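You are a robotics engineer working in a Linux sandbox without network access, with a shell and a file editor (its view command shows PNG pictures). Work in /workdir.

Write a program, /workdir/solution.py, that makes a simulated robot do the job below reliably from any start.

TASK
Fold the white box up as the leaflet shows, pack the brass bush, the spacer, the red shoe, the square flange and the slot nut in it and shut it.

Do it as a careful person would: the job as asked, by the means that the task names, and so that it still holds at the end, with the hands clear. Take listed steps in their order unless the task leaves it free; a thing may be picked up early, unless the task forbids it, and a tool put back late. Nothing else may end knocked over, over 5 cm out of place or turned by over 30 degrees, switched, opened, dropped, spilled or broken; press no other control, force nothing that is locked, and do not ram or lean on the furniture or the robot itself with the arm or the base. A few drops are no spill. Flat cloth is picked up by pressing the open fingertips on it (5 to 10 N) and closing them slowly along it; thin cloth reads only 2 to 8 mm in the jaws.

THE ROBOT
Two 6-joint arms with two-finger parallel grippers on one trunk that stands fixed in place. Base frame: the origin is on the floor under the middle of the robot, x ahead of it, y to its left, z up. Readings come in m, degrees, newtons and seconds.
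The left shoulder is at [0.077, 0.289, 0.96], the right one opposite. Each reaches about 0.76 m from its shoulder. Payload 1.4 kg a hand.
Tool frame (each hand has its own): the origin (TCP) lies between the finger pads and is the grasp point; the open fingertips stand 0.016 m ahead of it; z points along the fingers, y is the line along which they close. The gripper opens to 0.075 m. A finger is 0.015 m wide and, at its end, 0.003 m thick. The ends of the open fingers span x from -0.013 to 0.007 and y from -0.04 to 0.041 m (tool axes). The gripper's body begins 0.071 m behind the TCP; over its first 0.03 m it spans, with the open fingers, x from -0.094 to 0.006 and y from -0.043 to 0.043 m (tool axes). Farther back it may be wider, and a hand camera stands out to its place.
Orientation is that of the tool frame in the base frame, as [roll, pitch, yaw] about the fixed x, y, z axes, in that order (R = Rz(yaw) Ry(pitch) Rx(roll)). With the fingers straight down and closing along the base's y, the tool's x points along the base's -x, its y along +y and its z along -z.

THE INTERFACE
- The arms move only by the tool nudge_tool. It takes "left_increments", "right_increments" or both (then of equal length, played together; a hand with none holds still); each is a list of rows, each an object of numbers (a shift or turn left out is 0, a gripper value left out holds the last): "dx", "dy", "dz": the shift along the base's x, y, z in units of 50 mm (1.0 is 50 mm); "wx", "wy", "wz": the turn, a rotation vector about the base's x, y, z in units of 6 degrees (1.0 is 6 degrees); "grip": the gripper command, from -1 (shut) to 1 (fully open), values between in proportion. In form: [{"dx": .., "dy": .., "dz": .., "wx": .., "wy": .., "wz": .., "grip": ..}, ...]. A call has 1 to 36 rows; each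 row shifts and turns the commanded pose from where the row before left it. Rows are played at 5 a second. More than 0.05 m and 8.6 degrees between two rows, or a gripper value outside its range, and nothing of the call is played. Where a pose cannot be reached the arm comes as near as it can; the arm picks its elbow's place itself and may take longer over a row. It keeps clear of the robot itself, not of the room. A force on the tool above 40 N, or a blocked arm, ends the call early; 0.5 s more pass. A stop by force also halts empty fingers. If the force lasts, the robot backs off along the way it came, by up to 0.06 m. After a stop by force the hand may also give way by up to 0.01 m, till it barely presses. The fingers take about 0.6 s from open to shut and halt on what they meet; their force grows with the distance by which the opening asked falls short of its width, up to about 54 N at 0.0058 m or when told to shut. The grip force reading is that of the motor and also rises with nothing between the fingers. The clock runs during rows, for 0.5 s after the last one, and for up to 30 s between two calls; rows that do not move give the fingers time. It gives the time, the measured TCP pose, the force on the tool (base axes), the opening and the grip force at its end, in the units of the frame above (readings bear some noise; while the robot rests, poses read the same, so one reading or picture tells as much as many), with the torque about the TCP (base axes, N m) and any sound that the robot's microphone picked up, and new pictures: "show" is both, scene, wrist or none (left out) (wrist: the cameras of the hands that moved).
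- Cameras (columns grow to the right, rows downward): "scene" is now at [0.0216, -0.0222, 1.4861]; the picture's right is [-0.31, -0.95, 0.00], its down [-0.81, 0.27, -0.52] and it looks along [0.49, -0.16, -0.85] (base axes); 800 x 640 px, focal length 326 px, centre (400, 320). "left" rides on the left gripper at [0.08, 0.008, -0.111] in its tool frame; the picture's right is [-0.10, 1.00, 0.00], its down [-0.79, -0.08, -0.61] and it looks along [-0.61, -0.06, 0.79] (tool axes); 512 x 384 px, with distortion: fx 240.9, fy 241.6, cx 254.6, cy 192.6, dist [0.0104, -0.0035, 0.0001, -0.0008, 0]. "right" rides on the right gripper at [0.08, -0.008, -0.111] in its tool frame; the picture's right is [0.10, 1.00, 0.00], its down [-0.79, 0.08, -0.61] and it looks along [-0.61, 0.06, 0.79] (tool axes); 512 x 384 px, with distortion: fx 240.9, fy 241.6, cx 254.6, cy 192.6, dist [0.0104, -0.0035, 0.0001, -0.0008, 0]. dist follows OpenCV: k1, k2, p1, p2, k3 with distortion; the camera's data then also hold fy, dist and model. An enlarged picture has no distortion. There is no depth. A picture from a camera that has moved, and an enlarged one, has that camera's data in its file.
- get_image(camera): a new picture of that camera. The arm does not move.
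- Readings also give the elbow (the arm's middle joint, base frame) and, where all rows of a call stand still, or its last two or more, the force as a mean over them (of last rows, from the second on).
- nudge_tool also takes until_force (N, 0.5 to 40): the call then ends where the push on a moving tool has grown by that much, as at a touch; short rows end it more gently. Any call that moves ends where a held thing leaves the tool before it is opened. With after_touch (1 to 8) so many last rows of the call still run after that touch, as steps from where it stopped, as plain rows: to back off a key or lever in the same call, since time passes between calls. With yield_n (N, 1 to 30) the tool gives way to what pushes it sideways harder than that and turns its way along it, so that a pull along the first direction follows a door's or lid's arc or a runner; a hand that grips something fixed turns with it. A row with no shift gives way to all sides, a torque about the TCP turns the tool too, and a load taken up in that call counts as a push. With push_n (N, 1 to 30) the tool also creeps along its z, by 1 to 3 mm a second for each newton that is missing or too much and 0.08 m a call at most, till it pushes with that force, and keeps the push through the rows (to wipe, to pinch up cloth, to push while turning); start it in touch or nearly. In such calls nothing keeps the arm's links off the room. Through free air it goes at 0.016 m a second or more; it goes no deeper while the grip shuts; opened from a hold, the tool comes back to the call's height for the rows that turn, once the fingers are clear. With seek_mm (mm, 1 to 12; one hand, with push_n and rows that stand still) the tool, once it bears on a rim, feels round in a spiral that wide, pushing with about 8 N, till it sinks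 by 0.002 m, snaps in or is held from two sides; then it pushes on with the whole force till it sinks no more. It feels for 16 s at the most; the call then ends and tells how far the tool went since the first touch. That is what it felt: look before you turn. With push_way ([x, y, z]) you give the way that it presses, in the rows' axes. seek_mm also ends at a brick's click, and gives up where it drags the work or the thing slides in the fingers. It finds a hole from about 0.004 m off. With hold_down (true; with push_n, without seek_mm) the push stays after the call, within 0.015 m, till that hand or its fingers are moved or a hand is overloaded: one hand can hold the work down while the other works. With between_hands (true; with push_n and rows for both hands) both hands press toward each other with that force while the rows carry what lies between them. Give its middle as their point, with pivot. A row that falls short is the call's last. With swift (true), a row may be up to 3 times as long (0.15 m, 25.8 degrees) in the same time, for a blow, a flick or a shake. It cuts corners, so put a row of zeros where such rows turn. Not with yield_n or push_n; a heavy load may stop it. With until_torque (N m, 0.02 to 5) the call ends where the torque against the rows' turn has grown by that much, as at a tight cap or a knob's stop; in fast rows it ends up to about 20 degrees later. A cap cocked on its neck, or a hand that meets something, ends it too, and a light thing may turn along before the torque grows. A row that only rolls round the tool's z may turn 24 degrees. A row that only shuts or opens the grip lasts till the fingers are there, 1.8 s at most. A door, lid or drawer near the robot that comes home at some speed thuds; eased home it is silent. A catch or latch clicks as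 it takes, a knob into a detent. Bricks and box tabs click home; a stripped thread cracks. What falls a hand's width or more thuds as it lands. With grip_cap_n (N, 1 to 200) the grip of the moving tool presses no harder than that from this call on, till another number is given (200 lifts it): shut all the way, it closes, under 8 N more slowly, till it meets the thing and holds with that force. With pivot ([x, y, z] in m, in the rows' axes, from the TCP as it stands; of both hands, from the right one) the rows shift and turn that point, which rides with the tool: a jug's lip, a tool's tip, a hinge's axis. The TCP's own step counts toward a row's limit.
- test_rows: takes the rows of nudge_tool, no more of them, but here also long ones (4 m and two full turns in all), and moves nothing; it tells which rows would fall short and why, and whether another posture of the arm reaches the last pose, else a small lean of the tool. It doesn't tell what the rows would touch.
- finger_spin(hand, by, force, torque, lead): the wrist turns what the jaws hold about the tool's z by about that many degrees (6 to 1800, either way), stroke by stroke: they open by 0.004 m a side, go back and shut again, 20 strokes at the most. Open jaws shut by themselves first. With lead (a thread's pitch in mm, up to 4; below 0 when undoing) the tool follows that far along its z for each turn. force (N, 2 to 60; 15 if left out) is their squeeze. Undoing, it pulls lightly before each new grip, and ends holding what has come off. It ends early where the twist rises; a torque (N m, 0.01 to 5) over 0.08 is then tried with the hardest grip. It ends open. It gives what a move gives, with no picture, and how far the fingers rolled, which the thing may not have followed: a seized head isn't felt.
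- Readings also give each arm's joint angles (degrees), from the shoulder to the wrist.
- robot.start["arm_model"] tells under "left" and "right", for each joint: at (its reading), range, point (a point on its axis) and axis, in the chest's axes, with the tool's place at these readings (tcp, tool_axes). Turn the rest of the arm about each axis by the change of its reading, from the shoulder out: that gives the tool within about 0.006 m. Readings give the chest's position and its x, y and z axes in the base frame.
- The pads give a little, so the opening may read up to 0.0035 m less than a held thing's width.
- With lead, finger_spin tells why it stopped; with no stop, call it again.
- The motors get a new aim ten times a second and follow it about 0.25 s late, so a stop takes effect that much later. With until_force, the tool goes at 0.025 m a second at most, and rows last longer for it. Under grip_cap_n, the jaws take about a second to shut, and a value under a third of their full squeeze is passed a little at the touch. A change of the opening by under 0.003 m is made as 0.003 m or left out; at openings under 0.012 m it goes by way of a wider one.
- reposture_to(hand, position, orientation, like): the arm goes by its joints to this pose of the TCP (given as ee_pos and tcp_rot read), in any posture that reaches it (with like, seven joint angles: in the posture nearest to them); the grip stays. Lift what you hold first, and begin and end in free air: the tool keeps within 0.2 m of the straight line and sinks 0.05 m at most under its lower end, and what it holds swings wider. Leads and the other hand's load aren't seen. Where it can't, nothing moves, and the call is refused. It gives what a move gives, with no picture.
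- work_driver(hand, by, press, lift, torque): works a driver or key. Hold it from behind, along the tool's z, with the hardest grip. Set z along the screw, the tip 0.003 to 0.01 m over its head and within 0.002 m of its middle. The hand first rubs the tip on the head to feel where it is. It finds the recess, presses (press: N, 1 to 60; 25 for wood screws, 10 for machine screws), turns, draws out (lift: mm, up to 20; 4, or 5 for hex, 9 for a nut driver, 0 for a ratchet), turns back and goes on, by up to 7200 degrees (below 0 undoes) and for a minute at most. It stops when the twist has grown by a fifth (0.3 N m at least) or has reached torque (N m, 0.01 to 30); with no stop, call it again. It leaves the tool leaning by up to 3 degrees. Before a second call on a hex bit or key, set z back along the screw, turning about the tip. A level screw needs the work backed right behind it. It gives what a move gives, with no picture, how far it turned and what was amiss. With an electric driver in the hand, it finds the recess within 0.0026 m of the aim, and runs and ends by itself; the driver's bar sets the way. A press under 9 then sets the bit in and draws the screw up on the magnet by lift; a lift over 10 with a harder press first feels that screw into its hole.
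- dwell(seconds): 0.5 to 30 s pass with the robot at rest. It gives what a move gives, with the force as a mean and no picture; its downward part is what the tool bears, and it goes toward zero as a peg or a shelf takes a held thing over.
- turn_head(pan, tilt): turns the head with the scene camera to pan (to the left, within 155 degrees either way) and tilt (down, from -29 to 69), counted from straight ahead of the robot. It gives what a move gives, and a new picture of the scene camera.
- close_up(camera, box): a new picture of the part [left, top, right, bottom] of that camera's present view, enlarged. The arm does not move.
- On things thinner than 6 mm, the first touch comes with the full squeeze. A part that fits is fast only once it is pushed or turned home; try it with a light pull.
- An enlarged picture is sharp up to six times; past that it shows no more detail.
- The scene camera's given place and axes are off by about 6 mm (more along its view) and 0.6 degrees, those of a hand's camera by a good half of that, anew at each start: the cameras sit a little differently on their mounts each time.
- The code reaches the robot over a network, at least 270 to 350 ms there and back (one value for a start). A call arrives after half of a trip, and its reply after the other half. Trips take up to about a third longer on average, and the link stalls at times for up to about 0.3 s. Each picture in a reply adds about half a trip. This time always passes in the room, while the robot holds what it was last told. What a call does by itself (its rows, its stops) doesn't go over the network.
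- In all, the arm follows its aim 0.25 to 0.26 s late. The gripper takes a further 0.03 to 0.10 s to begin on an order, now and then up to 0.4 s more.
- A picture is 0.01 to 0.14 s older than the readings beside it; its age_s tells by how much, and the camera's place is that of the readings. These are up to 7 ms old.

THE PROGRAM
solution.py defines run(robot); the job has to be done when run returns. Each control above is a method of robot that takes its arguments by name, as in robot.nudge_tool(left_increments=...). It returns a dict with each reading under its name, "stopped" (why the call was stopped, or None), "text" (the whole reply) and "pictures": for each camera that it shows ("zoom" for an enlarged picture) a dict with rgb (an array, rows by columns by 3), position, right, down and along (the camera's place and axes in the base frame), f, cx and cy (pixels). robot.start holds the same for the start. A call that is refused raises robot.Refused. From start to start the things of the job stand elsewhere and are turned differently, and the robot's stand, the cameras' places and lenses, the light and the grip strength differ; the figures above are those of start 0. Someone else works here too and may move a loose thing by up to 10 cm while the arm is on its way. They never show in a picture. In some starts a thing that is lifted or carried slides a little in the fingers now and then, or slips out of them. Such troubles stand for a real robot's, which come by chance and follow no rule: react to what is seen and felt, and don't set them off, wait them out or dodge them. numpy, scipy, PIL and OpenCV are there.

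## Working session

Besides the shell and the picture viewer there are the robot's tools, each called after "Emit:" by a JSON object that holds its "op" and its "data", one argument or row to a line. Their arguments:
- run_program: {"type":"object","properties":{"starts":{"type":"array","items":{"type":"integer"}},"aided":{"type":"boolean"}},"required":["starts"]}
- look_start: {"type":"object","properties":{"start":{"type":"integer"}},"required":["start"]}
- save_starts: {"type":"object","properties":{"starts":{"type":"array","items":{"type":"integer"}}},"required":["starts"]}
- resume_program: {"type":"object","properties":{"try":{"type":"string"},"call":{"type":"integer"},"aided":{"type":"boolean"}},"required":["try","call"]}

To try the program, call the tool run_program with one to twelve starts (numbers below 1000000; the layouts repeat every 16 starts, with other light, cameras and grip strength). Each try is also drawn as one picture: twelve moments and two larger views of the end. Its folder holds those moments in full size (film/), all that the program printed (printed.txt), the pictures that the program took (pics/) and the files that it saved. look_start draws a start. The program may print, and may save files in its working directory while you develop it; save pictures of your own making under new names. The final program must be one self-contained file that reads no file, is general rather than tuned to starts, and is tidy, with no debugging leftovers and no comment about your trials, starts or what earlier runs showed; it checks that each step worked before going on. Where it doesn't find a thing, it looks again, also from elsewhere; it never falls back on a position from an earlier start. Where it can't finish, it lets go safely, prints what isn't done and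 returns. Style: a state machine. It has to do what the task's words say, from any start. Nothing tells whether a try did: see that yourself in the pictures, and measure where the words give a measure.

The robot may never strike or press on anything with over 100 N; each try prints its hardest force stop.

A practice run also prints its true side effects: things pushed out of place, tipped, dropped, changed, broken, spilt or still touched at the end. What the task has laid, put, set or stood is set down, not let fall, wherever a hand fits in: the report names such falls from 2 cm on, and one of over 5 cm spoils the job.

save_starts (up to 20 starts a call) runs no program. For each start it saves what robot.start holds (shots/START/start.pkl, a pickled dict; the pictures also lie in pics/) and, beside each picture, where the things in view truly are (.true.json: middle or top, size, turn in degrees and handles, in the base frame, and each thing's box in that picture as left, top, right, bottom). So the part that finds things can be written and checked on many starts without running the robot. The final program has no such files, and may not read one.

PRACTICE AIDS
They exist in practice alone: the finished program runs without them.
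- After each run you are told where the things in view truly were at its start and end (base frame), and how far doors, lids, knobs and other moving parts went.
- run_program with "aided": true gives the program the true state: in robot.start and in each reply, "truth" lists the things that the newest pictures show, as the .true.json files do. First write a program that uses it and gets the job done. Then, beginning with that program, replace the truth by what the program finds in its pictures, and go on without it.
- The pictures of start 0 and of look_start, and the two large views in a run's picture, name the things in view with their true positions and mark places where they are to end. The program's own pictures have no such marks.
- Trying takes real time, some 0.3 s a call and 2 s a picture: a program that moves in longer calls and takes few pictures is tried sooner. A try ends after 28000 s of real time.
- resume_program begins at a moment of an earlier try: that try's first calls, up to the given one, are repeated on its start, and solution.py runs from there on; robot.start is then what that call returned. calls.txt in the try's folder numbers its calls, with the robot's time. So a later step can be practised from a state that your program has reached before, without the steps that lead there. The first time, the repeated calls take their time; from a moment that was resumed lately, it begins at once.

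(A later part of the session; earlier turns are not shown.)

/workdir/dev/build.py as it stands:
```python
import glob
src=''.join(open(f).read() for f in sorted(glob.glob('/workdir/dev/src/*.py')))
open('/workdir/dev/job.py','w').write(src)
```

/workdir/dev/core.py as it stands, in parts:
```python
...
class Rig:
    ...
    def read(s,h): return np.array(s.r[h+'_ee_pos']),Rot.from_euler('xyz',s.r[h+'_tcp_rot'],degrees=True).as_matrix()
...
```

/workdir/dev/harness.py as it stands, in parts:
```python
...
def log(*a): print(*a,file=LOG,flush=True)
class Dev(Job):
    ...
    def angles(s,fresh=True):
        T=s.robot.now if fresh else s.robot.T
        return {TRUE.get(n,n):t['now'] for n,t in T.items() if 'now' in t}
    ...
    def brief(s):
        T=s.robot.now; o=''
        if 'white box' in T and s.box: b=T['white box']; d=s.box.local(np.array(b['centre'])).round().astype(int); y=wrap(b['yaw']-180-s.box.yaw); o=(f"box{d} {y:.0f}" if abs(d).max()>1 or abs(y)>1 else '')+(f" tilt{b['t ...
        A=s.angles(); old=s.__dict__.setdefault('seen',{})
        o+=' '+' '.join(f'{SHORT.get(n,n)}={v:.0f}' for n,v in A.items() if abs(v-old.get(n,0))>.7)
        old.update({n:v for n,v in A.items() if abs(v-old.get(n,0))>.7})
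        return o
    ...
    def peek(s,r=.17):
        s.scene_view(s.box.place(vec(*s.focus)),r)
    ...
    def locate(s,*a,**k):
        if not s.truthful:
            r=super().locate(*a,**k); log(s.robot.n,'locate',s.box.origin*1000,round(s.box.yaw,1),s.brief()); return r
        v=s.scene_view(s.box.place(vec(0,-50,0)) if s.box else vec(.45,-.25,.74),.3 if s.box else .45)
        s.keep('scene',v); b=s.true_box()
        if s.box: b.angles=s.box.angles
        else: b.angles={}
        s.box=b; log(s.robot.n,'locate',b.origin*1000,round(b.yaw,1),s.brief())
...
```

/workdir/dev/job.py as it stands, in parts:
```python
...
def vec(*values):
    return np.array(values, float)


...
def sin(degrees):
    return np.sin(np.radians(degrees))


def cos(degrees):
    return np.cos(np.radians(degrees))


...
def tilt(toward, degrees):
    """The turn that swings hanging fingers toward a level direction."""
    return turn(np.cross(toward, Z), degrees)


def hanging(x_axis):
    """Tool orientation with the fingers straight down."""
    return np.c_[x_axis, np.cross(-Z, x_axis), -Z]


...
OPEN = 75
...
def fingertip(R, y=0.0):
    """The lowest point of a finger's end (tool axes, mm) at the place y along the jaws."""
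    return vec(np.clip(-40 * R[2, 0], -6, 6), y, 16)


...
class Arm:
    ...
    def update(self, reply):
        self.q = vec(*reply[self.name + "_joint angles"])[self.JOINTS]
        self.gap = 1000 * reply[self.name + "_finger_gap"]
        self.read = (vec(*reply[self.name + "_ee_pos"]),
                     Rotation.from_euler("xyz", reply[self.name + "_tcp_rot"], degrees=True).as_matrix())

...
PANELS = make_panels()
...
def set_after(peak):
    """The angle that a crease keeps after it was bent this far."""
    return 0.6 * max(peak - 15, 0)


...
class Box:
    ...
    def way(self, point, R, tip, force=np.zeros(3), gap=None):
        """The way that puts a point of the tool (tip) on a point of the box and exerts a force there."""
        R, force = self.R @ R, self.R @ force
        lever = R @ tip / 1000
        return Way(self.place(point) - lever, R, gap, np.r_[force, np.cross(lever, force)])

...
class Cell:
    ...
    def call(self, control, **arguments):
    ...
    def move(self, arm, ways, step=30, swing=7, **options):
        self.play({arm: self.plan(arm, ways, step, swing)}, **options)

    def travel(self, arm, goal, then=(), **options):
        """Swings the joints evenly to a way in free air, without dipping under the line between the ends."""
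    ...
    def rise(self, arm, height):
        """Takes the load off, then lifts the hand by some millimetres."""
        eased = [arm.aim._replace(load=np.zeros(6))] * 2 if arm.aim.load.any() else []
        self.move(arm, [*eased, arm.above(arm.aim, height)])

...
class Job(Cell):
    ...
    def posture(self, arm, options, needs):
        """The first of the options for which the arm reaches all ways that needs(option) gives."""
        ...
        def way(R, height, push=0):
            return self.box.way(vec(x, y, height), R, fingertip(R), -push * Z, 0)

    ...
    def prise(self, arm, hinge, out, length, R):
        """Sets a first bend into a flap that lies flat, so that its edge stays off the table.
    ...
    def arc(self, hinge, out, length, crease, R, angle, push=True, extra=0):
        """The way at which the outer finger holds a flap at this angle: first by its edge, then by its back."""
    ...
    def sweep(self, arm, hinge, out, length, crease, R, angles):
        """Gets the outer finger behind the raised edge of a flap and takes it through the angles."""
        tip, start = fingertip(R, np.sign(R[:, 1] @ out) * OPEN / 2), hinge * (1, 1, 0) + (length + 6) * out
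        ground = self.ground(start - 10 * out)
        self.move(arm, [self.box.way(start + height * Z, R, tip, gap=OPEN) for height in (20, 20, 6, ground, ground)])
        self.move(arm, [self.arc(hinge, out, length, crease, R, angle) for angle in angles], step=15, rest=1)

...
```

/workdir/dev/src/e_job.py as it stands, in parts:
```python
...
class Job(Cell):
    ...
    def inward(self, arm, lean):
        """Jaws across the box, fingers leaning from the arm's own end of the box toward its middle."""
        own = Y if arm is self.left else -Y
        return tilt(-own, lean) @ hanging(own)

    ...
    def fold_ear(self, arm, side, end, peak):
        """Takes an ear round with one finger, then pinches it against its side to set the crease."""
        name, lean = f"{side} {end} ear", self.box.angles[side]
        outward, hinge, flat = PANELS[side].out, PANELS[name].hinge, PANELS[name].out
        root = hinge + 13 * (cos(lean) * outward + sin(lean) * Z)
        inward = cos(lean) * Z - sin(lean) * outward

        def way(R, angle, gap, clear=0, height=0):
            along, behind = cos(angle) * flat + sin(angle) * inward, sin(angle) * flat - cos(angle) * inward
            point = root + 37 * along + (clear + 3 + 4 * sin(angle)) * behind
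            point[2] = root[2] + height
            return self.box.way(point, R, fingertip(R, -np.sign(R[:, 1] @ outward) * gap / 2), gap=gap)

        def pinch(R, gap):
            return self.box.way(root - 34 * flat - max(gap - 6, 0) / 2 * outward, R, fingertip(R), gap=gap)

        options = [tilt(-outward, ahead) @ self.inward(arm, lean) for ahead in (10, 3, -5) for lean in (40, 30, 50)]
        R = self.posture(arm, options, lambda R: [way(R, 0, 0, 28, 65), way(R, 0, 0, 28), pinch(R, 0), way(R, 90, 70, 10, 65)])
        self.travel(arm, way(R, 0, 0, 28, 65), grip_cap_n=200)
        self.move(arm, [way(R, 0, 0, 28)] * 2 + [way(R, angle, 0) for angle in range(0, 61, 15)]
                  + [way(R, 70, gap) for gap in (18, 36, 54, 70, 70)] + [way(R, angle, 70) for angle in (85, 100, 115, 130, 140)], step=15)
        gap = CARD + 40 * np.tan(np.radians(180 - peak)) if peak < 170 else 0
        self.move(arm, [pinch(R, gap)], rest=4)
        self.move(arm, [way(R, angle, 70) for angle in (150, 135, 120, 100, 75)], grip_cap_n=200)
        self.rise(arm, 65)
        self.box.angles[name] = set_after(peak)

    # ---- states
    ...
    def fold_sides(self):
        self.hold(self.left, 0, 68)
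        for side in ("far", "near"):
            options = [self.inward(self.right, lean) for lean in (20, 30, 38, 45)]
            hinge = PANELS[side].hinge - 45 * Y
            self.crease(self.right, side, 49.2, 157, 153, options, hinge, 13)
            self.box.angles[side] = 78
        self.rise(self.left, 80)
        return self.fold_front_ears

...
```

```bash
cd /workdir; cat runs/037_start12/log.txt | tail -45; ls runs/037_start12/pics | head -80; cat dev/sheet.py
```

```text
== fold_front_ears 77 203.2
78 locate [ 421. -113.  740.] -6.4  
80 hold:612 r [ -8 -65  -6] g0.0 F [  0  -3 -23]    
82 fold_ear:743 l [60 54 16] [130  54  22] g69.6 F [ 1  0 -1]  fF=131 far=78  
83 fold_ear:746 l [69 46 11] [93 46 14] g24.0 F [0 0 0]  fF=151 far=89  
84 fold_ear:747 l [56 96 11] [125  96  17] g69.6 F [0 1 2]  fF=82 far=78  
87 fold_ear:743 l [-132   57    2] [-63  57  14] g70.4 F [ 1 -4 -6]  nF=138 near=76  
88 fold_ear:746 l [-92  48  12] [-69  48  16] g23.6 F [ 1 -4 -5]  nF=154 near=75  
89 fold_ear:747 l [-126   96    1] [-57  97  13] g70.4 F [ 0 -1  0]  nF=83 near=74  
== crease_inner 90 235.1
91 locate [ 422. -113.  740.] -6.3  
93 prise:672 l [ -5 196  -5] [ -6 132  -4] g64.4 F [  1   3 -20]  top=1  
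94 prise:674 l [ -5 187  -5] [ -6 132  -3] g54.4 F [  1   3 -19]    
95 prise:678 l [ -5 129  -1] [ -5 172  22] g48.8 F [  1   0 -19]  inner=22 top=11  
96 prise:680 l [  1 129  13] [  1 185  44] g64.4 F [ 0 -1  1]  inner=5 top=1  
97 sweep:702 l [  0 190   4] [  1 116  14] g74.4 F [ 1 -1 -5]    
98 sweep:703 l [  0 101  10] [ 0 27 21] g74.8 F [ 0 -3 -6]  inner=151 top=14  
99 crease:718 l [  0 101   5] [ 0 27 16] g74.4 F [  0  -2 -10]  inner=155 top=20  
100 crease:719 l [ -1 147  35] [-1 73 45] g74.4 F [0 0 0]  inner=85 top=7  
== raise_front 101 261.9
102 locate [ 422. -112.  740.] -6.2  
104 raise_front:823 l [ -1 135  23] g2.4 F [0 1 0]  inner=82 top=6  
105 raise_front:824 l [ -2 104  59] g2.4 F [2 0 0] box[0 0 3] 0 tilt1 inner=80 top=7 back=1 front=39 far=80  
106 raise_front:825 l [ 1 94 78] [  1 132  90] g40.4 F [-1  0  2]  back=0 inner=81 front=16  
== roll_front 107 275.9
108 locate [ 422. -112.  740.] -6.2  
110 roll_front:841 l [  1 150  52] [  1  96 105] g75.2 F [ 0 -4 -3]    
112 roll_front:841 l [  0 148  27] [ 0 95 79] g75.2 F [ 0 -4 -3]    
114 roll_front:841 l [  0 144   4] [ 0 90 57] g75.2 F [ 0 -3 -2]    
116 roll_front:841 l [  1 112   6] [ 1 59 60] g75.2 F [ 0 -4 -2]  front=24  
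118 roll_front:841 l [  1 100  22] [ 0 47 75] g75.2 F [-1 -1  3] box[0 0 2] 0 tilt1 front=42  
120 roll_front:841 l [-1 82 34] [-1 28 87] g75.2 F [ 0 -4  3] box[0 0 3] 0 tilt1 top=6 back=1 front=78 fF=87 nF=87  
122 roll_front:843 l [ 0 80 39] [ 0 38 80] g58.4 F [ 0 -4  2]  inner=78 top=6 back=0 front=86 fF=89 nF=95 far=81  
124 roll_front:843 l [ 0 77 43] [ 0 47 73] g42.4 F [ 0 -5 -1]  inner=77 front=90 fF=91 nF=99  
126 roll_front:844 l [-1 75 42] [-1 45 65] g38.4 F [ 1 -6 -4]  front=92 fF=100 nF=100  
128 roll_front:844 l [-1 74 41] [-1 45 56] g33.2 F [ 1 -7 -8]  top=8 inner=76 front=93 fF=110 nF=103 near=77  
130 roll_front:844 l [-2 74 42] [-2 43 53] g33.2 F [  2  -9 -16]  top=11 fF=110 nF=104 near=78  
132 roll_front:844 l [-2 73 45] [-3 43 49] g30.0 F [  2  -8 -25]  top=12 inner=80 fF=108 near=80  
134 roll_front:844 l [-3 75 45] [-3 45 46] g30.0 F [  1  -7 -29]  top=13 inner=82 fF=107 near=80  
136 roll_front:845 l [-3 77 42] [-3 52 44] g25.6 F [  1  -3 -28]  top=1 inner=98 front=92 fF=104 nF=101 near=81  
138 roll_front:846 l [-1 81 42] [-1 59 43] g21.2 F [  1  -1 -27]  inner=102 fF=102 nF=100 near=82  
140 roll_front:847 l [-2 58 42] [-2 88 42] g29.6 F [  1  -2 -28]  top=12 inner=97 front=91 near=84  
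== fold_back_ears 142 313.6
end {'inner': 85.8, 'back': 0.4, 'top': 7.1, 'front': 53.2, 'near front ear': 82.4, 'far front ear': 81.3, 'near back ear': -13.6, 'far back ear': -21.7, 'near': 79.7}
105_zoom.json
105_zoom.png
121_zoom.json
121_zoom.png
134_zoom.json
134_zoom.png
141_zoom.json
141_zoom.png
144_zoom.json
144_zoom.png
146_zoom.json
146_zoom.png
148_zoom.json
148_zoom.png
150_zoom.json
150_zoom.png
152_zoom.json
152_zoom.png
155_zoom.json
155_zoom.png
157_zoom.json
157_zoom.png
159_zoom.json
159_zoom.png
161_zoom.json
161_zoom.png
163_zoom.json
163_zoom.png
165_zoom.json
165_zoom.png
167_zoom.json
167_zoom.png
169_zoom.json
169_zoom.png
172_zoom.json
172_zoom.png
174_zoom.json
174_zoom.png
176_zoom.json
176_zoom.png
178_zoom.json
178_zoom.png
#!/usr/bin/env python3
"usage: sheet.py run cols scale filter [from:to:step]  -> tmp/l.png"
import sys,glob,cv2,numpy as np,os
run=sorted(glob.glob(f'/workdir/runs/{sys.argv[1]}*'))[-1]; cols=int(sys.argv[2]); W=int(sys.argv[3])
F=[f for f in sorted(glob.glob(run+'/pics/*.png')) if any(k in os.path.basename(f) for k in sys.argv[4].split(',')) and not os.path.basename(f).startswith('000')]
if len(sys.argv)>5:
    a=sys.argv[5]
    F=F[slice(*[int(x) if x else None for x in a.split(':')])] if ':' in a else [F[int(i)] for i in a.split(',')]
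H=int(W*.8); I=[]
for f in F:
    im=cv2.resize(cv2.imread(f),(W,H),interpolation=cv2.INTER_AREA); im=(255*(im/255.)**0.8).astype('uint8')
    cv2.putText(im,os.path.basename(f)[:5],(3,14),0,.5,(0,255,255),1); I.append(im)
while len(I)%cols: I.append(I[0]*0)
cv2.imwrite('/workdir/tmp/l.png',np.vstack([np.hstack(I[i:i+cols]) for i in range(0,len(I),cols)]))
```

```bash
cd /workdir; python3 dev/sheet.py 037 4 400 zoom 8,9,10,12,14,16,19,22
```

```text
Traceback (most recent call last):
  File "/workdir/dev/sheet.py", line 8, in <module>
    F=F[slice(*[int(x) if x else None for x in a.split(':')])] if ':' in a else [F[int(i)] for i in a.split(',')]
                                                                                 ~^^^^^^^^
IndexError: list index out of range
```

View /workdir/tmp/l.png

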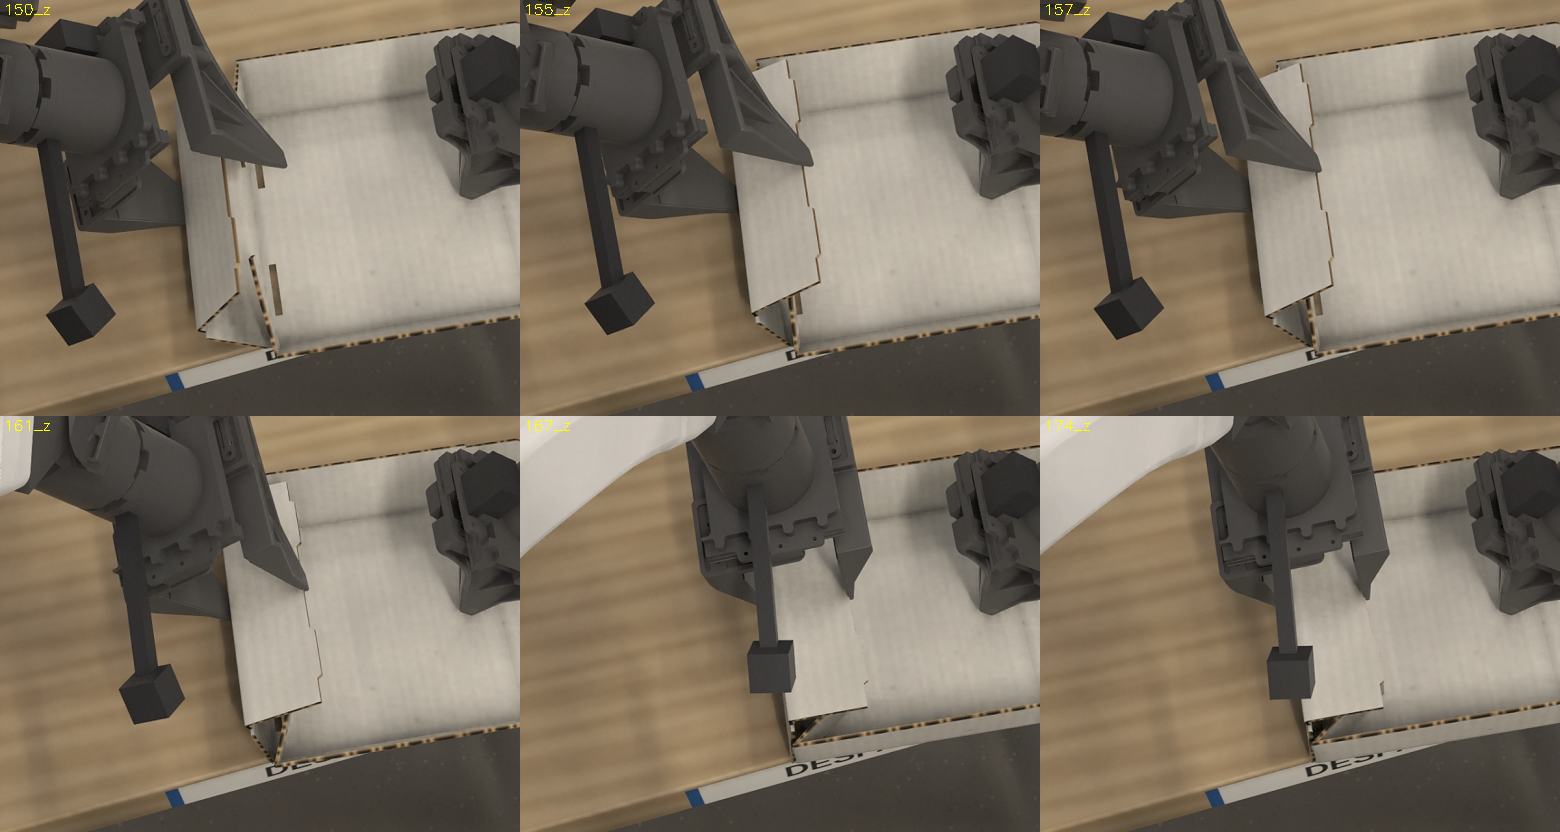

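```bash
cd /workdir; cat > solution.py <<'EOF'
import sys; sys.path.insert(0,'/workdir/dev')
import harness
from harness import *
class T(Dev):
    def crease(self, arm, name, length, crease, peak, options, hinge=None, extra=0):
        out, hinge = PANELS[name].out, PANELS[name].hinge if hinge is None else hinge
        def needs(R):
            middle = hinge + length / 2 * out
            return [self.box.way(middle + height * Z, tilt(out, rock) @ R, fingertip(R)) for rock, height in ((-10, 20), (15, 10))]
        R = self.posture(arm, options, needs)
        self.prise(arm, hinge, out, length, R)
        R = tilt(out, -8) @ R
        self.sweep(arm, hinge, out, length, crease, R, np.r_[0, np.arange(10, peak, 12)])
        self.move(arm, [self.arc(hinge, out, length, crease, R, peak, extra=extra)], rest=2)
        if name=='far':
            for _ in range(2): self.call('dwell',seconds=20); self.peek(); log(self.brief())
        else:
            for a,e in ((158,18),(163,23),(168,28)):
                self.move(arm, [self.arc(hinge, out, length, crease, R, a, extra=e)], rest=2); self.peek(); log(self.brief())
        self.move(arm, [self.arc(hinge, out, length + 4, crease, R, angle, False)
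                        for angle in np.linspace(peak - 10, set_after(peak) - 15, 5)])
        self.rise(arm, 55); self.peek(); log(self.brief())
def run(robot): harness.run(robot,resume=('026_start12',54),stop='fold_front_ears',cls=T,focus=(0,0,20))
EOF
```

```text
(no output)
```

Emit:
{"op": "resume_program", "data": {
  "try": "026_start12",
  "call": 54,
  "aided": true
}}

```text
start 12: the program ran to its end; ended at 256 s after 36 calls; force stops 0; side effects: none; picture: runs/038_start12/film.png
truly, at the start (base frame, m): white box middle [0.477, -0.137, 0.741], turned 165.0 degrees; brass bush middle [0.665, 0.299, 0.75], turned 50.0 degrees; white box inside top [0.476, -0.139, 0.743], turned 165.0 degrees; spacer middle [0.622, 0.19, 0.748], turned -124.0 degrees; red shoe middle [0.548, 0.212, 0.749], turned 56.0 degrees; square flange middle [0.462, 0.211, 0.748], turned -67.0 degrees; slot nut middle [0.403, 0.3, 0.75], turned 87.0 degrees; white box right side middle [0.369, -0.108, 0.741], turned to -0.0 degrees (shut 90.0, open 0.0); white box right front ear middle [0.397, -0.004, 0.741], turned to -0.0 degrees (shut 90.0, open 0.0); white box right back ear middle [0.342, -0.21, 0.741], turned to 0.0 degrees (shut 90.0, open 0.0); white box front wall middle [0.504, -0.034, 0.741], turned to -0.0 degrees (shut 90.0, open 0.0); white box back wall middle [0.449, -0.24, 0.741], turned to -0.0 degrees (shut 90.0, open 0.0); white box wall top middle [0.512, -0.007, 0.741], turned to -0.0 degrees (shut 90.0, open 0.0); white box inner wall middle [0.519, 0.019, 0.741], turned to -0.0 degrees (shut 90.0, open 0.0); white box right lid wing middle [0.325, -0.314, 0.741], turned to 0.0 degrees (shut 90.0, open 0.0); black collet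 nut middle [0.439, 0.459, 0.752], turned 0.0 degrees
truly, at the end (base frame, m): white box middle [0.42, -0.114, 0.741], turned 173.0 degrees; brass bush middle [0.665, 0.299, 0.75], turned 50.0 degrees; white box inside top [0.42, -0.115, 0.743], turned 173.0 degrees; spacer middle [0.622, 0.19, 0.748], turned -124.0 degrees; red shoe middle [0.548, 0.212, 0.749], turned 56.0 degrees; square flange middle [0.462, 0.211, 0.748], turned -67.0 degrees; slot nut middle [0.403, 0.3, 0.75], turned 87.0 degrees; white box front wall middle [0.434, -0.008, 0.742], turned to 0.5 degrees (shut 90.0, open 0.0); white box right side middle [0.337, -0.103, 0.766], turned to 94.8 degrees (shut 90.0, open 0.0); white box wall top middle [0.437, 0.019, 0.742], turned to 0.0 degrees (shut 90.0, open 0.0); white box right back ear middle [0.305, -0.198, 0.767], turned to -43.3 degrees (shut 90.0, open 0.0); white box right front ear middle [0.329, -0.002, 0.768], turned to -43.3 degrees (shut 90.0, open 0.0); white box inner wall middle [0.441, 0.046, 0.742], turned to 0.0 degrees (shut 90.0, open 0.0); white box left front ear middle [0.536, -0.029, 0.768], turned to -44.0 degrees (shut 90.0, open 0.0); white box left side middle [0.504, -0.124, 0.766], turned to 95.9 degrees (shut 90.0, open 0.0); white box back wall middle [0.407, -0.219, 0.742], turned to 0.1 degrees (shut 90.0, open 0.0)
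truly, parts that move: white box right side turns from 90 (shut) to 0 (open) degrees: -0 at the start, -0 to 161.7 on the way, 94.8 at the end; white box right front ear turns from 90 (shut) to 0 (open) degrees: -0 at the start, -78.9 to -0 on the way, -43.3 at the end; white box right back ear turns from 90 (shut) to 0 (open) degrees: 0 at the start, -78.9 to 0.4 on the way, -43.3 at the end; white box front wall turns from 90 (shut) to 0 (open) degrees: -0 at the start, -0 to 0.5 on the way, 0.5 at the end; white box back wall turns from 90 (shut) to 0 (open) degrees: -0 at the start, -0 to 0.2 on the way, 0.1 at the end; white box wall top turns from 90 (shut) to 0 (open) degrees: -0 at the start, -0 to -0 on the way, 0 at the end; white box inner wall turns from 90 (shut) to 0 (open) degrees: -0 at the start, -0 to -0 on the way, 0 at the end; white box right lid wing turns from 90 (shut) to 0 (open) degrees: 0 at the start, 0 to 0 on the way, 0 at the end
```

```bash
cd /workdir; cat $(ls -d runs/* | tail -1)/log.txt
```

```text
== fold_sides 54 141.0
56 hold:612 l [ -9  76 -12] g0.0 F [  0   3 -22]    
58 prise:672 r [142 -48  -4] [ 76 -48  -2] g66.4 F [  3   0 -19]    
59 prise:674 r [136 -48  -4] [ 78 -48  -2] g57.6 F [  3   0 -19]    
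60 prise:678 r [ 75 -48  -5] [119 -48  18] g50.0 F [ -7  -2 -10]  far=34  
61 prise:680 r [ 76 -45  13] [135 -45  45] g67.2 F [-1  0  2]  far=12  APART 17
62 sweep:702 r [141 -44   4] [ 67 -44  14] g75.2 F [ 0  1 -4]    
63 sweep:703 r [ 56 -44  26] [-18 -45  36] g75.2 F [-5  0 -4]  far=137 fF=-4 fB=-4  APART 14
64 crease:14 r [ 46 -46  15] [-29 -46  27] g75.2 F [-11  -1  -8]  far=149 fB=-35 fF=-35  APART 14
 fB=-77 far=160 fF=-77
box[-2 -1  1] -1 
69 crease:20 r [108 -45  39] [ 33 -44  49] g75.2 F [ 0  0 -2] box[-2 -1  1] -1 far=96 fB=-44 fF=-44  
box[-2 -1  1] -1 
73 prise:672 r [-88 -51  -4] [-155  -51   -4] g66.8 F [ -3   0 -21] box[-2 -1  1] -1   
74 prise:674 r [-142  -50   -4] [-87 -51  -3] g54.8 F [ -3   1 -20] box[-2 -1  1] -1   
75 prise:678 r [-86 -48   1] [-127  -48   23] g46.4 F [  4  -1 -12] box[-2 -1  1] -1 near=34  APART 17
76 prise:680 r [-77 -42  16] [-136  -42   48] g67.2 F [ 0 -1 -2] box[-2 -1  1] -1 near=10  APART 11
77 sweep:702 r [-143  -44   -2] [-68 -44   9] g75.2 F [  4   2 -15] box[-2 -1  1] -1   
78 sweep:703 r [-57 -46  28] [ 17 -46  39] g75.2 F [  7   2 -13] box[ 1 -2  1] 0 near=135 nF=-2 nB=-1  APART 18
79 crease:14 r [-50 -47  20] [ 24 -47  32] g75.2 F [ 13   1 -21] box[ 1 -2  1] 0 near=148 nF=-29 nB=-29  APART 18
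80 crease:19 r [-47 -47  14] [ 28 -47  26] g75.2 F [ 11  -1 -15] box[ 1 -3  1] 0 near=159 nF=-71 nB=-71  APART 18
box[ 1 -3  1] 0 nF=-72 nB=-72
82 crease:19 r [-46 -48  11] [ 28 -47  23] g75.2 F [ 12  -1 -24] box[ 1 -3  1] 0 near=161 nF=-79 nB=-79  APART 18
box[ 1 -3  1] 0 
84 crease:19 r [-47 -49   9] [ 27 -48  21] g75.2 F [ 13   0 -35] box[ 1 -3  1] 0   APART 19
box[ 1 -3  1] 0 
86 crease:20 r [-108  -44   39] [-33 -44  49] g75.2 F [ 2  1 -7] box[ 1 -3  1] 0 near=95 nB=-43 nF=-43  APART 20
box[ 1 -3  1] 0 
== fold_front_ears 89 255.7
end {'front': 0.5, 'near': 94.8, 'top': 0.0, 'near back ear': -43.3, 'near front ear': -43.3, 'inner': 0.0, 'far front ear': -44.0, 'far': 95.9, 'back': 0.1}
```

```bash
cd /workdir; cat > solution.py <<'EOF'
import sys; sys.path.insert(0,'/workdir/dev')
import harness
from harness import *
class T(Dev):
    def crease(self, arm, name, length, crease, peak, options, hinge=None, extra=0):
        out, hinge = PANELS[name].out, PANELS[name].hinge if hinge is None else hinge
        def needs(R):
            middle = hinge + length / 2 * out
            return [self.box.way(middle + height * Z, tilt(out, rock) @ R, fingertip(R)) for rock, height in ((-10, 20), (15, 10))]
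        R = self.posture(arm, options, needs)
        self.prise(arm, hinge, out, length, R)
        R0=R; R = tilt(out, -8) @ R
        self.sweep(arm, hinge, out, length, crease, R, np.r_[0, np.arange(10, peak, 12)])
        self.move(arm, [self.arc(hinge, out, length, crease, R, 160, extra=20)], rest=2); self.peek(); log(self.brief())
        self.move(arm, [self.arc(hinge, out, length + 4, crease, R, angle, False) for angle in np.linspace(150, 80, 5)])
        self.peek(); log(self.brief())
        def inner(a,s=-1):
            along, behind = cos(a) * out + sin(a) * Z, sin(a) * out - cos(a) * Z
            return self.box.way(hinge+40*along+s*1.4*behind,R0,fingertip(R0,s*np.sign(R0[:,1]@out)*OPEN/2),gap=OPEN)
        for a,s in ((85,-1),(78,-1),(70,-1),(60,-1),(90,1),(100,1),(110,1)) if name=='far' else ((75,-1),(75,-1)):
            self.move(arm,[inner(a,s)],rest=1); self.peek(); log('push',a,self.angles()[name])
            self.move(arm,[inner(a-s*35,s)],rest=1); self.peek(); log('  rest',self.angles()[name])
        self.rise(arm, 55); self.peek(); log(self.brief())
    def play(s,plans,**k): Job.play(s,plans,**k)
    def peek(s,r=.17): s.robot.get_image(camera=s.right.name) ; a=dict(s.robot.now); s.robot.get_image(camera='scene'); s.robot.now.update(a)
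def run(robot): harness.run(robot,resume=('026_start12',54),stop='fold_front_ears',cls=T,focus=(0,0,20))
EOF
```

```text
(no output)
```

Emit:
{"op": "resume_program", "data": {
  "try": "026_start12",
  "call": 54,
  "aided": true
}}

```text
start 12: the program ran to its end; ended at 259 s after 91 calls; force stops 0; side effects: none; picture: runs/039_start12/film.png
truly, at the start (base frame, m): white box middle [0.477, -0.137, 0.741], turned 165.0 degrees; brass bush middle [0.665, 0.299, 0.75], turned 50.0 degrees; white box inside top [0.476, -0.139, 0.743], turned 165.0 degrees; spacer middle [0.622, 0.19, 0.748], turned -124.0 degrees; red shoe middle [0.548, 0.212, 0.749], turned 56.0 degrees; square flange middle [0.462, 0.211, 0.748], turned -67.0 degrees; slot nut middle [0.403, 0.3, 0.75], turned 87.0 degrees; white box right side middle [0.369, -0.108, 0.741], turned to -0.0 degrees (shut 90.0, open 0.0); white box right front ear middle [0.397, -0.004, 0.741], turned to -0.0 degrees (shut 90.0, open 0.0); white box right back ear middle [0.342, -0.21, 0.741], turned to 0.0 degrees (shut 90.0, open 0.0); white box front wall middle [0.504, -0.034, 0.741], turned to -0.0 degrees (shut 90.0, open 0.0); white box back wall middle [0.449, -0.24, 0.741], turned to -0.0 degrees (shut 90.0, open 0.0); white box wall top middle [0.512, -0.007, 0.741], turned to -0.0 degrees (shut 90.0, open 0.0); white box inner wall middle [0.519, 0.019, 0.741], turned to -0.0 degrees (shut 90.0, open 0.0); white box right lid wing middle [0.325, -0.314, 0.741], turned to 0.0 degrees (shut 90.0, open 0.0); black collet nut middle [0.439, 0.459, 0.752], turned 0.0 degrees
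truly, at the end (base frame, m): white box middle [0.423, -0.114, 0.741], turned 174.0 degrees; brass bush middle [0.665, 0.299, 0.75], turned 50.0 degrees; white box inside top [0.422, -0.115, 0.743], turned 174.0 degrees; spacer middle [0.622, 0.19, 0.748], turned -124.0 degrees; red shoe middle [0.548, 0.212, 0.749], turned 56.0 degrees; square flange middle [0.462, 0.211, 0.748], turned -67.0 degrees; slot nut middle [0.403, 0.3, 0.75], turned 87.0 degrees; white box front wall middle [0.434, -0.008, 0.742], turned to 0.4 degrees (shut 90.0, open 0.0); white box right side middle [0.329, -0.103, 0.765], turned to 71.9 degrees (shut 90.0, open 0.0); white box wall top middle [0.437, 0.02, 0.742], turned to 0.0 degrees (shut 90.0, open 0.0); white box right back ear middle [0.303, -0.201, 0.76], turned to -36.5 degrees (shut 90.0, open 0.0); white box inner wall middle [0.44, 0.047, 0.742], turned to 0.0 degrees (shut 90.0, open 0.0); white box right front ear middle [0.324, -0.001, 0.759], turned to -36.5 degrees (shut 90.0, open 0.0); white box left front ear middle [0.539, -0.025, 0.765], turned to -39.1 degrees (shut 90.0, open 0.0); white box left side middle [0.509, -0.123, 0.766], turned to 88.3 degrees (shut 90.0, open 0.0); white box back wall middle [0.411, -0.219, 0.742], turned to 0.0 degrees (shut 90.0, open 0.0)
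truly, parts that move: white box right side turns from 90 (shut) to 0 (open) degrees: -0 at the start, -0 to 159.6 on the way, 71.9 at the end; white box right front ear turns from 90 (shut) to 0 (open) degrees: -0 at the start, -73.5 to -0 on the way, -36.5 at the end; white box right back ear turns from 90 (shut) to 0 (open) degrees: 0 at the start, -73.4 to 0.4 on the way, -36.5 at the end; white box front wall turns from 90 (shut) to 0 (open) degrees: -0 at the start, -0 to 0.4 on the way, 0.4 at the end; white box back wall turns from 90 (shut) to 0 (open) degrees: -0 at the start, -0.2 to 0.2 on the way, 0 at the end; white box wall top turns from 90 (shut) to 0 (open) degrees: -0 at the start, -0 to -0 on the way, 0 at the end; white box inner wall turns from 90 (shut) to 0 (open) degrees: -0 at the start, -0 to -0 on the way, 0 at the end; white box right lid wing turns from 90 (shut) to 0 (open) degrees: 0 at the start, 0 to 0 on the way, -0 at the end
```

```bash
cd /workdir; cat $(ls -d runs/* | tail -1)/log.txt
```

```text
== fold_sides 54 141.0
 fB=-78 far=161 fF=-78
 far=88 fB=-40 fF=-40
push 85 86.7
  rest 86.7
push 78 82.7
  rest 82.7
push 70 82.6
  rest 82.7
push 60 82.5
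  rest 82.6
push 90 90.1
  rest 88.3
push 100 96.9
  rest 88.3
push 110 104.3
  rest 88.3
box[ 0 -1  2] 0 
box[ 3 -2  1] 1 near=159 nF=-71 nB=-71
box[ 3 -3  1] 1 near=87 nB=-36 nF=-36
push 75 73.7
  rest 73.7
push 75 71.9
  rest 71.9
box[ 4 -2  1] 1 near=72
== fold_front_ears 143 258.1
end {'front': 0.4, 'near': 71.9, 'top': 0.0, 'near back ear': -36.5, 'inner': 0.0, 'near front ear': -36.5, 'far front ear': -39.1, 'far': 88.3, 'back': 0.0}
```

```bash
cd /workdir
python3 - <<'EOF'
import re
p='dev/src/e_job.py'; s=open(p).read()
s=s.replace('''            self.crease(self.right, side, 49.2, 157, 153, options, hinge, 13)
            self.box.angles[side] = 78
''','''            self.crease(self.right, side, 49.2, 157, 160, options, hinge, 20)
            self.box.angles.update({f"{side} {end} ear": -38 for end in ("front", "back")})
''')
s=s.replace('''        options = [tilt(-outward, ahead) @ self.inward(arm, lean) for ahead in (10, 3, -5) for lean in (40, 30, 50)]
        R = self.posture(arm, options, lambda R: [way(R, 0, 0, 28, 65), way(R, 0, 0, 28), pinch(R, 0), way(R, 90, 70, 10, 65)])
        self.travel(arm, way(R, 0, 0, 28, 65), grip_cap_n=200)
        self.move(arm, [way(R, 0, 0, 28)] * 2 + [way(R, angle, 0) for angle in range(0, 61, 15)]
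''','''        def upright(R, height):
            point = vec(0, 0, height) + 85 * outward + 45 * flat
            return self.box.way(point, R, fingertip(R, np.sign(R[:, 1] @ outward) * 35), gap=70)

        first = self.box.angles[name]
        options = [tilt(-outward, ahead) @ self.inward(arm, lean) for ahead in (10, 3, -5) for lean in (40, 30, 50)]
        R = self.posture(arm, options, lambda R: [way(R, first, 0, 18, 65), way(R, first, 0, 18), pinch(R, 0), way(R, 90, 70, 10, 65)])
        self.travel(arm, way(R, first, 0, 18, 65), grip_cap_n=200)
        self.move(arm, [way(R, first, 0, 18)] * 2 + [way(R, angle, 0) for angle in np.linspace(first, 60, 7)]
''')
s=s.replace('''        self.rise(arm, 65)
        self.box.angles[name] = set_after(peak)
''','''        self.rise(arm, 55)
        start = upright(R, 36)
        aside = start.p + self.box.R @ outward * 0.025
        self.move(arm, [start._replace(p=aside + 0.035 * Z), start._replace(p=aside), start, start, start._replace(p=aside)])
        self.rise(arm, 45)
        self.box.angles[name] = set_after(peak)
''')
open(p,'w').write(s)
EOF
cat > solution.py <<'EOF'
import sys; sys.path.insert(0,'/workdir/dev')
import harness
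from harness import *
def run(robot): harness.run(robot,resume=('026_start12',54),stop='fold_back_ears',fine={'roll_front':3},film=('roll_front','fold_ear'),focus=(0,70,30))
EOF
```

```text
(no output)
```

Emit:
{"op": "resume_program", "data": {
  "try": "026_start12",
  "call": 54,
  "aided": true
}}

```text
start 12: the program ran to its end; ended at 324 s after 93 calls; force stops 0; side effects: sample box is still touched; picture: runs/040_start12/film.png
truly, at the start (base frame, m): white box middle [0.477, -0.137, 0.741], turned 165.0 degrees; brass bush middle [0.665, 0.299, 0.75], turned 50.0 degrees; white box inside top [0.476, -0.139, 0.743], turned 165.0 degrees; spacer middle [0.622, 0.19, 0.748], turned -124.0 degrees; red shoe middle [0.548, 0.212, 0.749], turned 56.0 degrees; square flange middle [0.462, 0.211, 0.748], turned -67.0 degrees; slot nut middle [0.403, 0.3, 0.75], turned 87.0 degrees; white box right side middle [0.369, -0.108, 0.741], turned to -0.0 degrees (shut 90.0, open 0.0); white box right front ear middle [0.397, -0.004, 0.741], turned to -0.0 degrees (shut 90.0, open 0.0); white box right back ear middle [0.342, -0.21, 0.741], turned to 0.0 degrees (shut 90.0, open 0.0); white box front wall middle [0.504, -0.034, 0.741], turned to -0.0 degrees (shut 90.0, open 0.0); white box back wall middle [0.449, -0.24, 0.741], turned to -0.0 degrees (shut 90.0, open 0.0); white box wall top middle [0.512, -0.007, 0.741], turned to -0.0 degrees (shut 90.0, open 0.0); white box inner wall middle [0.519, 0.019, 0.741], turned to -0.0 degrees (shut 90.0, open 0.0); white box right lid wing middle [0.325, -0.314, 0.741], turned to 0.0 degrees (shut 90.0, open 0.0); black collet nut middle [0.439, 0.459, 0.752], turned 0.0 degrees
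truly, at the end (base frame, m): white box middle [0.422, -0.112, 0.741], turned 174.0 degrees; brass bush middle [0.665, 0.299, 0.75], turned 50.0 degrees; white box inside top [0.422, -0.114, 0.743], turned 174.0 degrees; spacer middle [0.622, 0.19, 0.748], turned -124.0 degrees; red shoe middle [0.548, 0.212, 0.749], turned 56.0 degrees; square flange middle [0.462, 0.211, 0.748], turned -67.0 degrees; white box inner wall middle [0.432, -0.019, 0.798], turned to 85.9 degrees (shut 90.0, open 0.0); white box back wall middle [0.41, -0.218, 0.742], turned to 0.5 degrees (shut 90.0, open 0.0); white box wall top middle [0.435, 0.0, 0.783], turned to 13.5 degrees (shut 90.0, open 0.0); white box front wall middle [0.433, -0.016, 0.761], turned to 51.8 degrees (shut 90.0, open 0.0); white box right front ear middle [0.372, -0.025, 0.768], turned to 84.2 degrees (shut 90.0, open 0.0); white box left front ear middle [0.489, -0.038, 0.768], turned to 84.6 degrees (shut 90.0, open 0.0); white box right back ear middle [0.307, -0.201, 0.765], turned to -35.2 degrees (shut 90.0, open 0.0); white box right side middle [0.334, -0.102, 0.766], turned to 86.0 degrees (shut 90.0, open 0.0); white box left back ear middle [0.515, -0.223, 0.765], turned to -38.0 degrees (shut 90.0, open 0.0); white box left side middle [0.509, -0.122, 0.766], turned to 86.5 degrees (shut 90.0, open 0.0)
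truly, parts that move: white box right side turns from 90 (shut) to 0 (open) degrees: -0 at the start, -0 to 159.3 on the way, 86 at the end; white box right front ear turns from 90 (shut) to 0 (open) degrees: -0 at the start, -71.3 to 151.3 on the way, 84.2 at the end; white box right back ear turns from 90 (shut) to 0 (open) degrees: 0 at the start, -71.3 to 0.4 on the way, -35.2 at the end; white box front wall turns from 90 (shut) to 0 (open) degrees: -0 at the start, -0.3 to 90.7 on the way, 51.8 at the end; white box back wall turns from 90 (shut) to 0 (open) degrees: -0 at the start, -0 to 1.9 on the way, 0.5 at the end; white box wall top turns from 90 (shut) to 0 (open) degrees: -0 at the start, -0 to 31.6 on the way, 13.5 at the end; white box inner wall turns from 90 (shut) to 0 (open) degrees: -0 at the start, -0 to 154.7 on the way, 85.9 at the end; white box right lid wing turns from 90 (shut) to 0 (open) degrees: 0 at the start, 0 to 0 on the way, 0 at the end
```

```bash
cd /workdir; cat $(ls -d runs/* | tail -1)/log.txt
```

```text
== fold_sides 54 141.0
56 hold:612 l [ -9  77 -12] g0.0 F [  0   2 -23]    
58 prise:672 r [143 -48  -5] [ 77 -49  -2] g66.8 F [  3   0 -21]    
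59 prise:674 r [136 -48  -4] [ 77 -48  -2] g58.4 F [  3   0 -20]    
60 prise:678 r [ 79 -48  -4] [120 -49  17] g46.4 F [-10  -2  -5]  far=33  
61 prise:680 r [ 76 -45  14] [135 -45  46] g67.2 F [ 1  1 -1]  far=12  APART 17
62 sweep:702 r [141 -45   4] [ 67 -45  14] g75.2 F [ 0  1 -4]    
63 sweep:703 r [ 55 -46  23] [-20 -46  32] g75.2 F [ -5   1 -11]  far=141 fF=-11 fB=-11  APART 13
64 crease:718 r [ 42 -48   5] [-33 -47  18] g75.2 F [-12  -2  -8]  fB=-77 far=161 fF=-77  APART 16
65 crease:719 r [104 -46  40] [ 30 -45  50] g75.2 F [ 0  1 -3]  far=86 fB=-38 fF=-38  
68 prise:672 r [-88 -52  -4] [-155  -52   -4] g66.8 F [ -3   1 -21]    
69 prise:674 r [-140  -51   -4] [-88 -52  -3] g52.4 F [ -3   1 -18]    
70 prise:678 r [-86 -48   1] [-125  -48   22] g44.0 F [  4  -1 -12]  near=32  APART 18
71 prise:680 r [-77 -43  16] [-136  -43   47] g66.8 F [ 0 -1 -1]  near=9  APART 12
72 sweep:702 r [-141  -44   -1] [-67 -43   9] g74.8 F [  3   2 -15]    
73 sweep:703 r [-53 -45  24] [ 22 -45  34] g75.2 F [  8   2 -20] box[ 2 -2  1] 0 near=142 nF=-13 nB=-13  APART 18
74 crease:718 r [-45 -46  13] [ 29 -45  25] g75.2 F [ 11  -1 -18] box[ 2 -2  1] 0 near=159 nF=-71 nB=-71  APART 18
75 crease:719 r [-104  -45   39] [-30 -45  49] g74.8 F [ 1  1 -6] box[ 2 -2  1] 0 near=86 nB=-35 nF=-35  
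== fold_front_ears 77 206.9
78 locate [ 421. -113.  740.] -6.8  
80 hold:612 r [ -8 -65  -6] g0.0 F [  0  -3 -23]    
82 fold_ear:748 l [57 54 16] [127  54  22] g70.4 F [0 0 0]  fF=130 far=82  
84 fold_ear:751 l [67 47 12] [90 47 14] g24.0 F [ 0 -1  0]  fF=150 far=92  
86 fold_ear:752 l [53 95 12] [122  95  18] g69.6 F [-1  2  3]  fF=82 far=84  
89 fold_ear:756 l [40 45 31] [110  45  38] g69.6 F [0 0 0]  far=87  
93 fold_ear:748 l [-130   57    3] [-61  57  14] g70.4 F [ 2 -5 -7]  nF=136 near=82  
95 fold_ear:751 l [-90  47  12] [-66  47  16] g24.0 F [ 1 -3 -4]  nF=151 near=79  
97 fold_ear:752 l [-122   96    1] [-54  96  13] g69.6 F [-1  1  3]  nF=83 near=78  
100 fold_ear:756 l [-111   45   36] [-42  44  48] g69.6 F [0 1 1]  near=86  
== crease_inner 102 251.1
103 locate [ 421. -112.  740.] -6.3  
105 prise:672 l [ -5 198  -5] [ -5 133  -4] g64.4 F [  1   3 -21]    
106 prise:674 l [ -5 184  -5] [ -5 135  -4] g49.2 F [  0   3 -19]    
107 prise:678 l [ -5 129  -1] [ -5 171  21] g48.0 F [  1   0 -20]  inner=24 top=9  
108 prise:680 l [  0 128  13] [  0 184  44] g64.0 F [ 0 -1  1]  inner=6 top=1  
109 sweep:702 l [  0 191   1] [  0 117  11] g75.2 F [ 0 -1 -1]    
110 sweep:703 l [  0 102  10] [-1 27 22] g75.2 F [ 0 -3 -6]  inner=151 top=13  
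111 crease:718 l [  0 101   6] [ 0 27 17] g74.8 F [ 0 -2 -9]  inner=155 top=18  
112 crease:719 l [ -1 147  33] [ 0 72 43] g75.2 F [0 0 3]  inner=85 top=6  
== raise_front 113 278.5
114 locate [ 422. -112.  740.] -6.2  
116 raise_front:832 l [ -1 135  25] g2.4 F [ 2  0 -4]  inner=84 top=5  
117 raise_front:833 l [ -1 105  60] g2.4 F [ 0 -2  3] box[0 0 4] 0 tilt2 back=2 top=7 front=35  
118 raise_front:834 l [-2 95 77] [ -1 133  89] g40.0 F [-1 -1  4]  back=0 top=6 front=14  
== roll_front 119 292.2
120 locate [ 422. -112.  740.] -6.2  
122 roll_front:850 l [  0 148  37] [ 0 94 90] g75.2 F [0 0 0]    
124 roll_front:850 l [  0 143   5] [-1 90 58] g75.2 F [ 0 -3 -2]    
126 roll_front:850 l [ -2 107  14] [-2 54 67] g75.2 F [ 0 -4  1]  front=32  
128 roll_front:850 l [-2 81 35] [-2 27 88] g75.2 F [ 0 -3  4] box[0 0 2] 0 tilt1 front=82 nF=88 fF=88 near=84  
130 roll_front:852 l [-2 77 41] [-2 42 77] g50.4 F [ 0 -3  1]  front=90 nF=90 fF=90  
132 roll_front:852 l [-2 77 41] [-2 47 72] g42.4 F [ 0 -3  0]    
134 roll_front:853 l [-2 76 40] [-2 47 57] g34.0 F [ 1 -6 -4]  fF=92 nF=92  
136 roll_front:853 l [-2 76 34] [-2 46 43] g31.2 F [ 1 -6 -6]  top=8 inner=108 fF=93 nF=93  
138 roll_front:853 l [-1 76 30] [-1 46 31] g30.0 F [ 1 -5 -9]  inner=119 top=12 fF=90 nF=90  
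140 roll_front:854 l [-1 78 29] [ 0 55 30] g22.4 F [  1  -2 -11]  top=21 inner=122 fF=90 nF=90 near=85  
142 roll_front:855 l [ 1 65 29] [ 1 81 29] g15.6 F [ 0  1 -8]  top=30 inner=126 near=86  
144 roll_front:856 l [ 1 89 25] [ 1 58 26] g30.4 F [ 0  1 -4]  top=22  
== fold_back_ears 146 323.7
end {'inner': 85.9, 'back': 0.5, 'top': 13.5, 'front': 51.8, 'near front ear': 84.2, 'far front ear': 84.6, 'near back ear': -35.2, 'near': 86.0, 'far back ear': -38.0}
```

```bash
cd /workdir; cat > solution.py <<'EOF'
import sys; sys.path.insert(0,'/workdir/dev')
import harness
from harness import *
class T(Dev):
    def roll_front(self):
        self.locate()
        arm, hinge = self.left, PANELS["front"].hinge
        def way(base, slant, gap, height, y=81, push=5, jaws=None, down=0):
            R = tilt(-Y, slant) @ base
            return self.box.way(vec(0, y, height), R, fingertip(R, np.sign(R[:, 1] @ Y) * gap / 2), -push * Y-down*Z, gap if jaws is None else jaws)
        options = [tilt(X, lean) @ hanging(-X) for lean in (10, 18, 26, 34)]
        base = self.posture(arm, options, lambda R: [way(R, 45, OPEN, 3, 130), way(R, 45, OPEN, 44), way(R, 0, 10, 20), way(R, 0, 30, 80)])
        self.travel(arm, way(base, 45, OPEN, 75, 150, 0))
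        self.move(arm, [way(base, 45, OPEN, height, y, push) for y, height, push in (
            (145, 12, 0), (142, 3, 0), (128, 3, 0), (114, 4, 3), (107, 14, 4), (101, 25, 4), (92, 34, 5), (81, 38, 4))], step=15, rest=2)
        self.move(arm, [way(base, 45, gap, 38,82,4) for gap in (66, 58, 50, 42)])
        self.move(arm, [way(base, *values,82,4,down=d) for *values,d in ((35, 38, 35,0), (20, 34, 31,2), (10, 32, 26,5), (0, 30, 18,10))], swing=5)
        for gap in (26,22): self.move(arm, [way(base, 0, gap, 12,83,1,down=15)],rest=2)
        self.move(arm, [way(base, 0, 10, 12, 83, 0, 0,15)], rest=4, grip_cap_n=200)
        self.move(arm, [way(base, 0, 10, 10, 83, 0, 0,30)], rest=4)
        self.move(arm, [way(base, 0, 18, 8, 87, 0, None,8)], rest=4)
        self.move(arm, [way(base, 0, 10, 8, 83, 0, 0,8)], rest=4)
        self.move(arm, [way(base, 0, 10, 8, 83, 0, 0,28)], rest=10)
        self.move(arm, [way(base, 0, 10, 8, 83, 0, 0,0)], rest=2)
        self.move(arm, [way(base, 0, 30, 20, 93, 0)], rest=2, grip_cap_n=200)
        self.rise(arm, 60)
        return self.fold_back_ears
def run(robot): harness.run(robot,resume=('040_start12',119),stop='fold_back_ears',film=('roll_front',),focus=(0,70,30),cls=T)
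EOF
```

```text
(no output)
```

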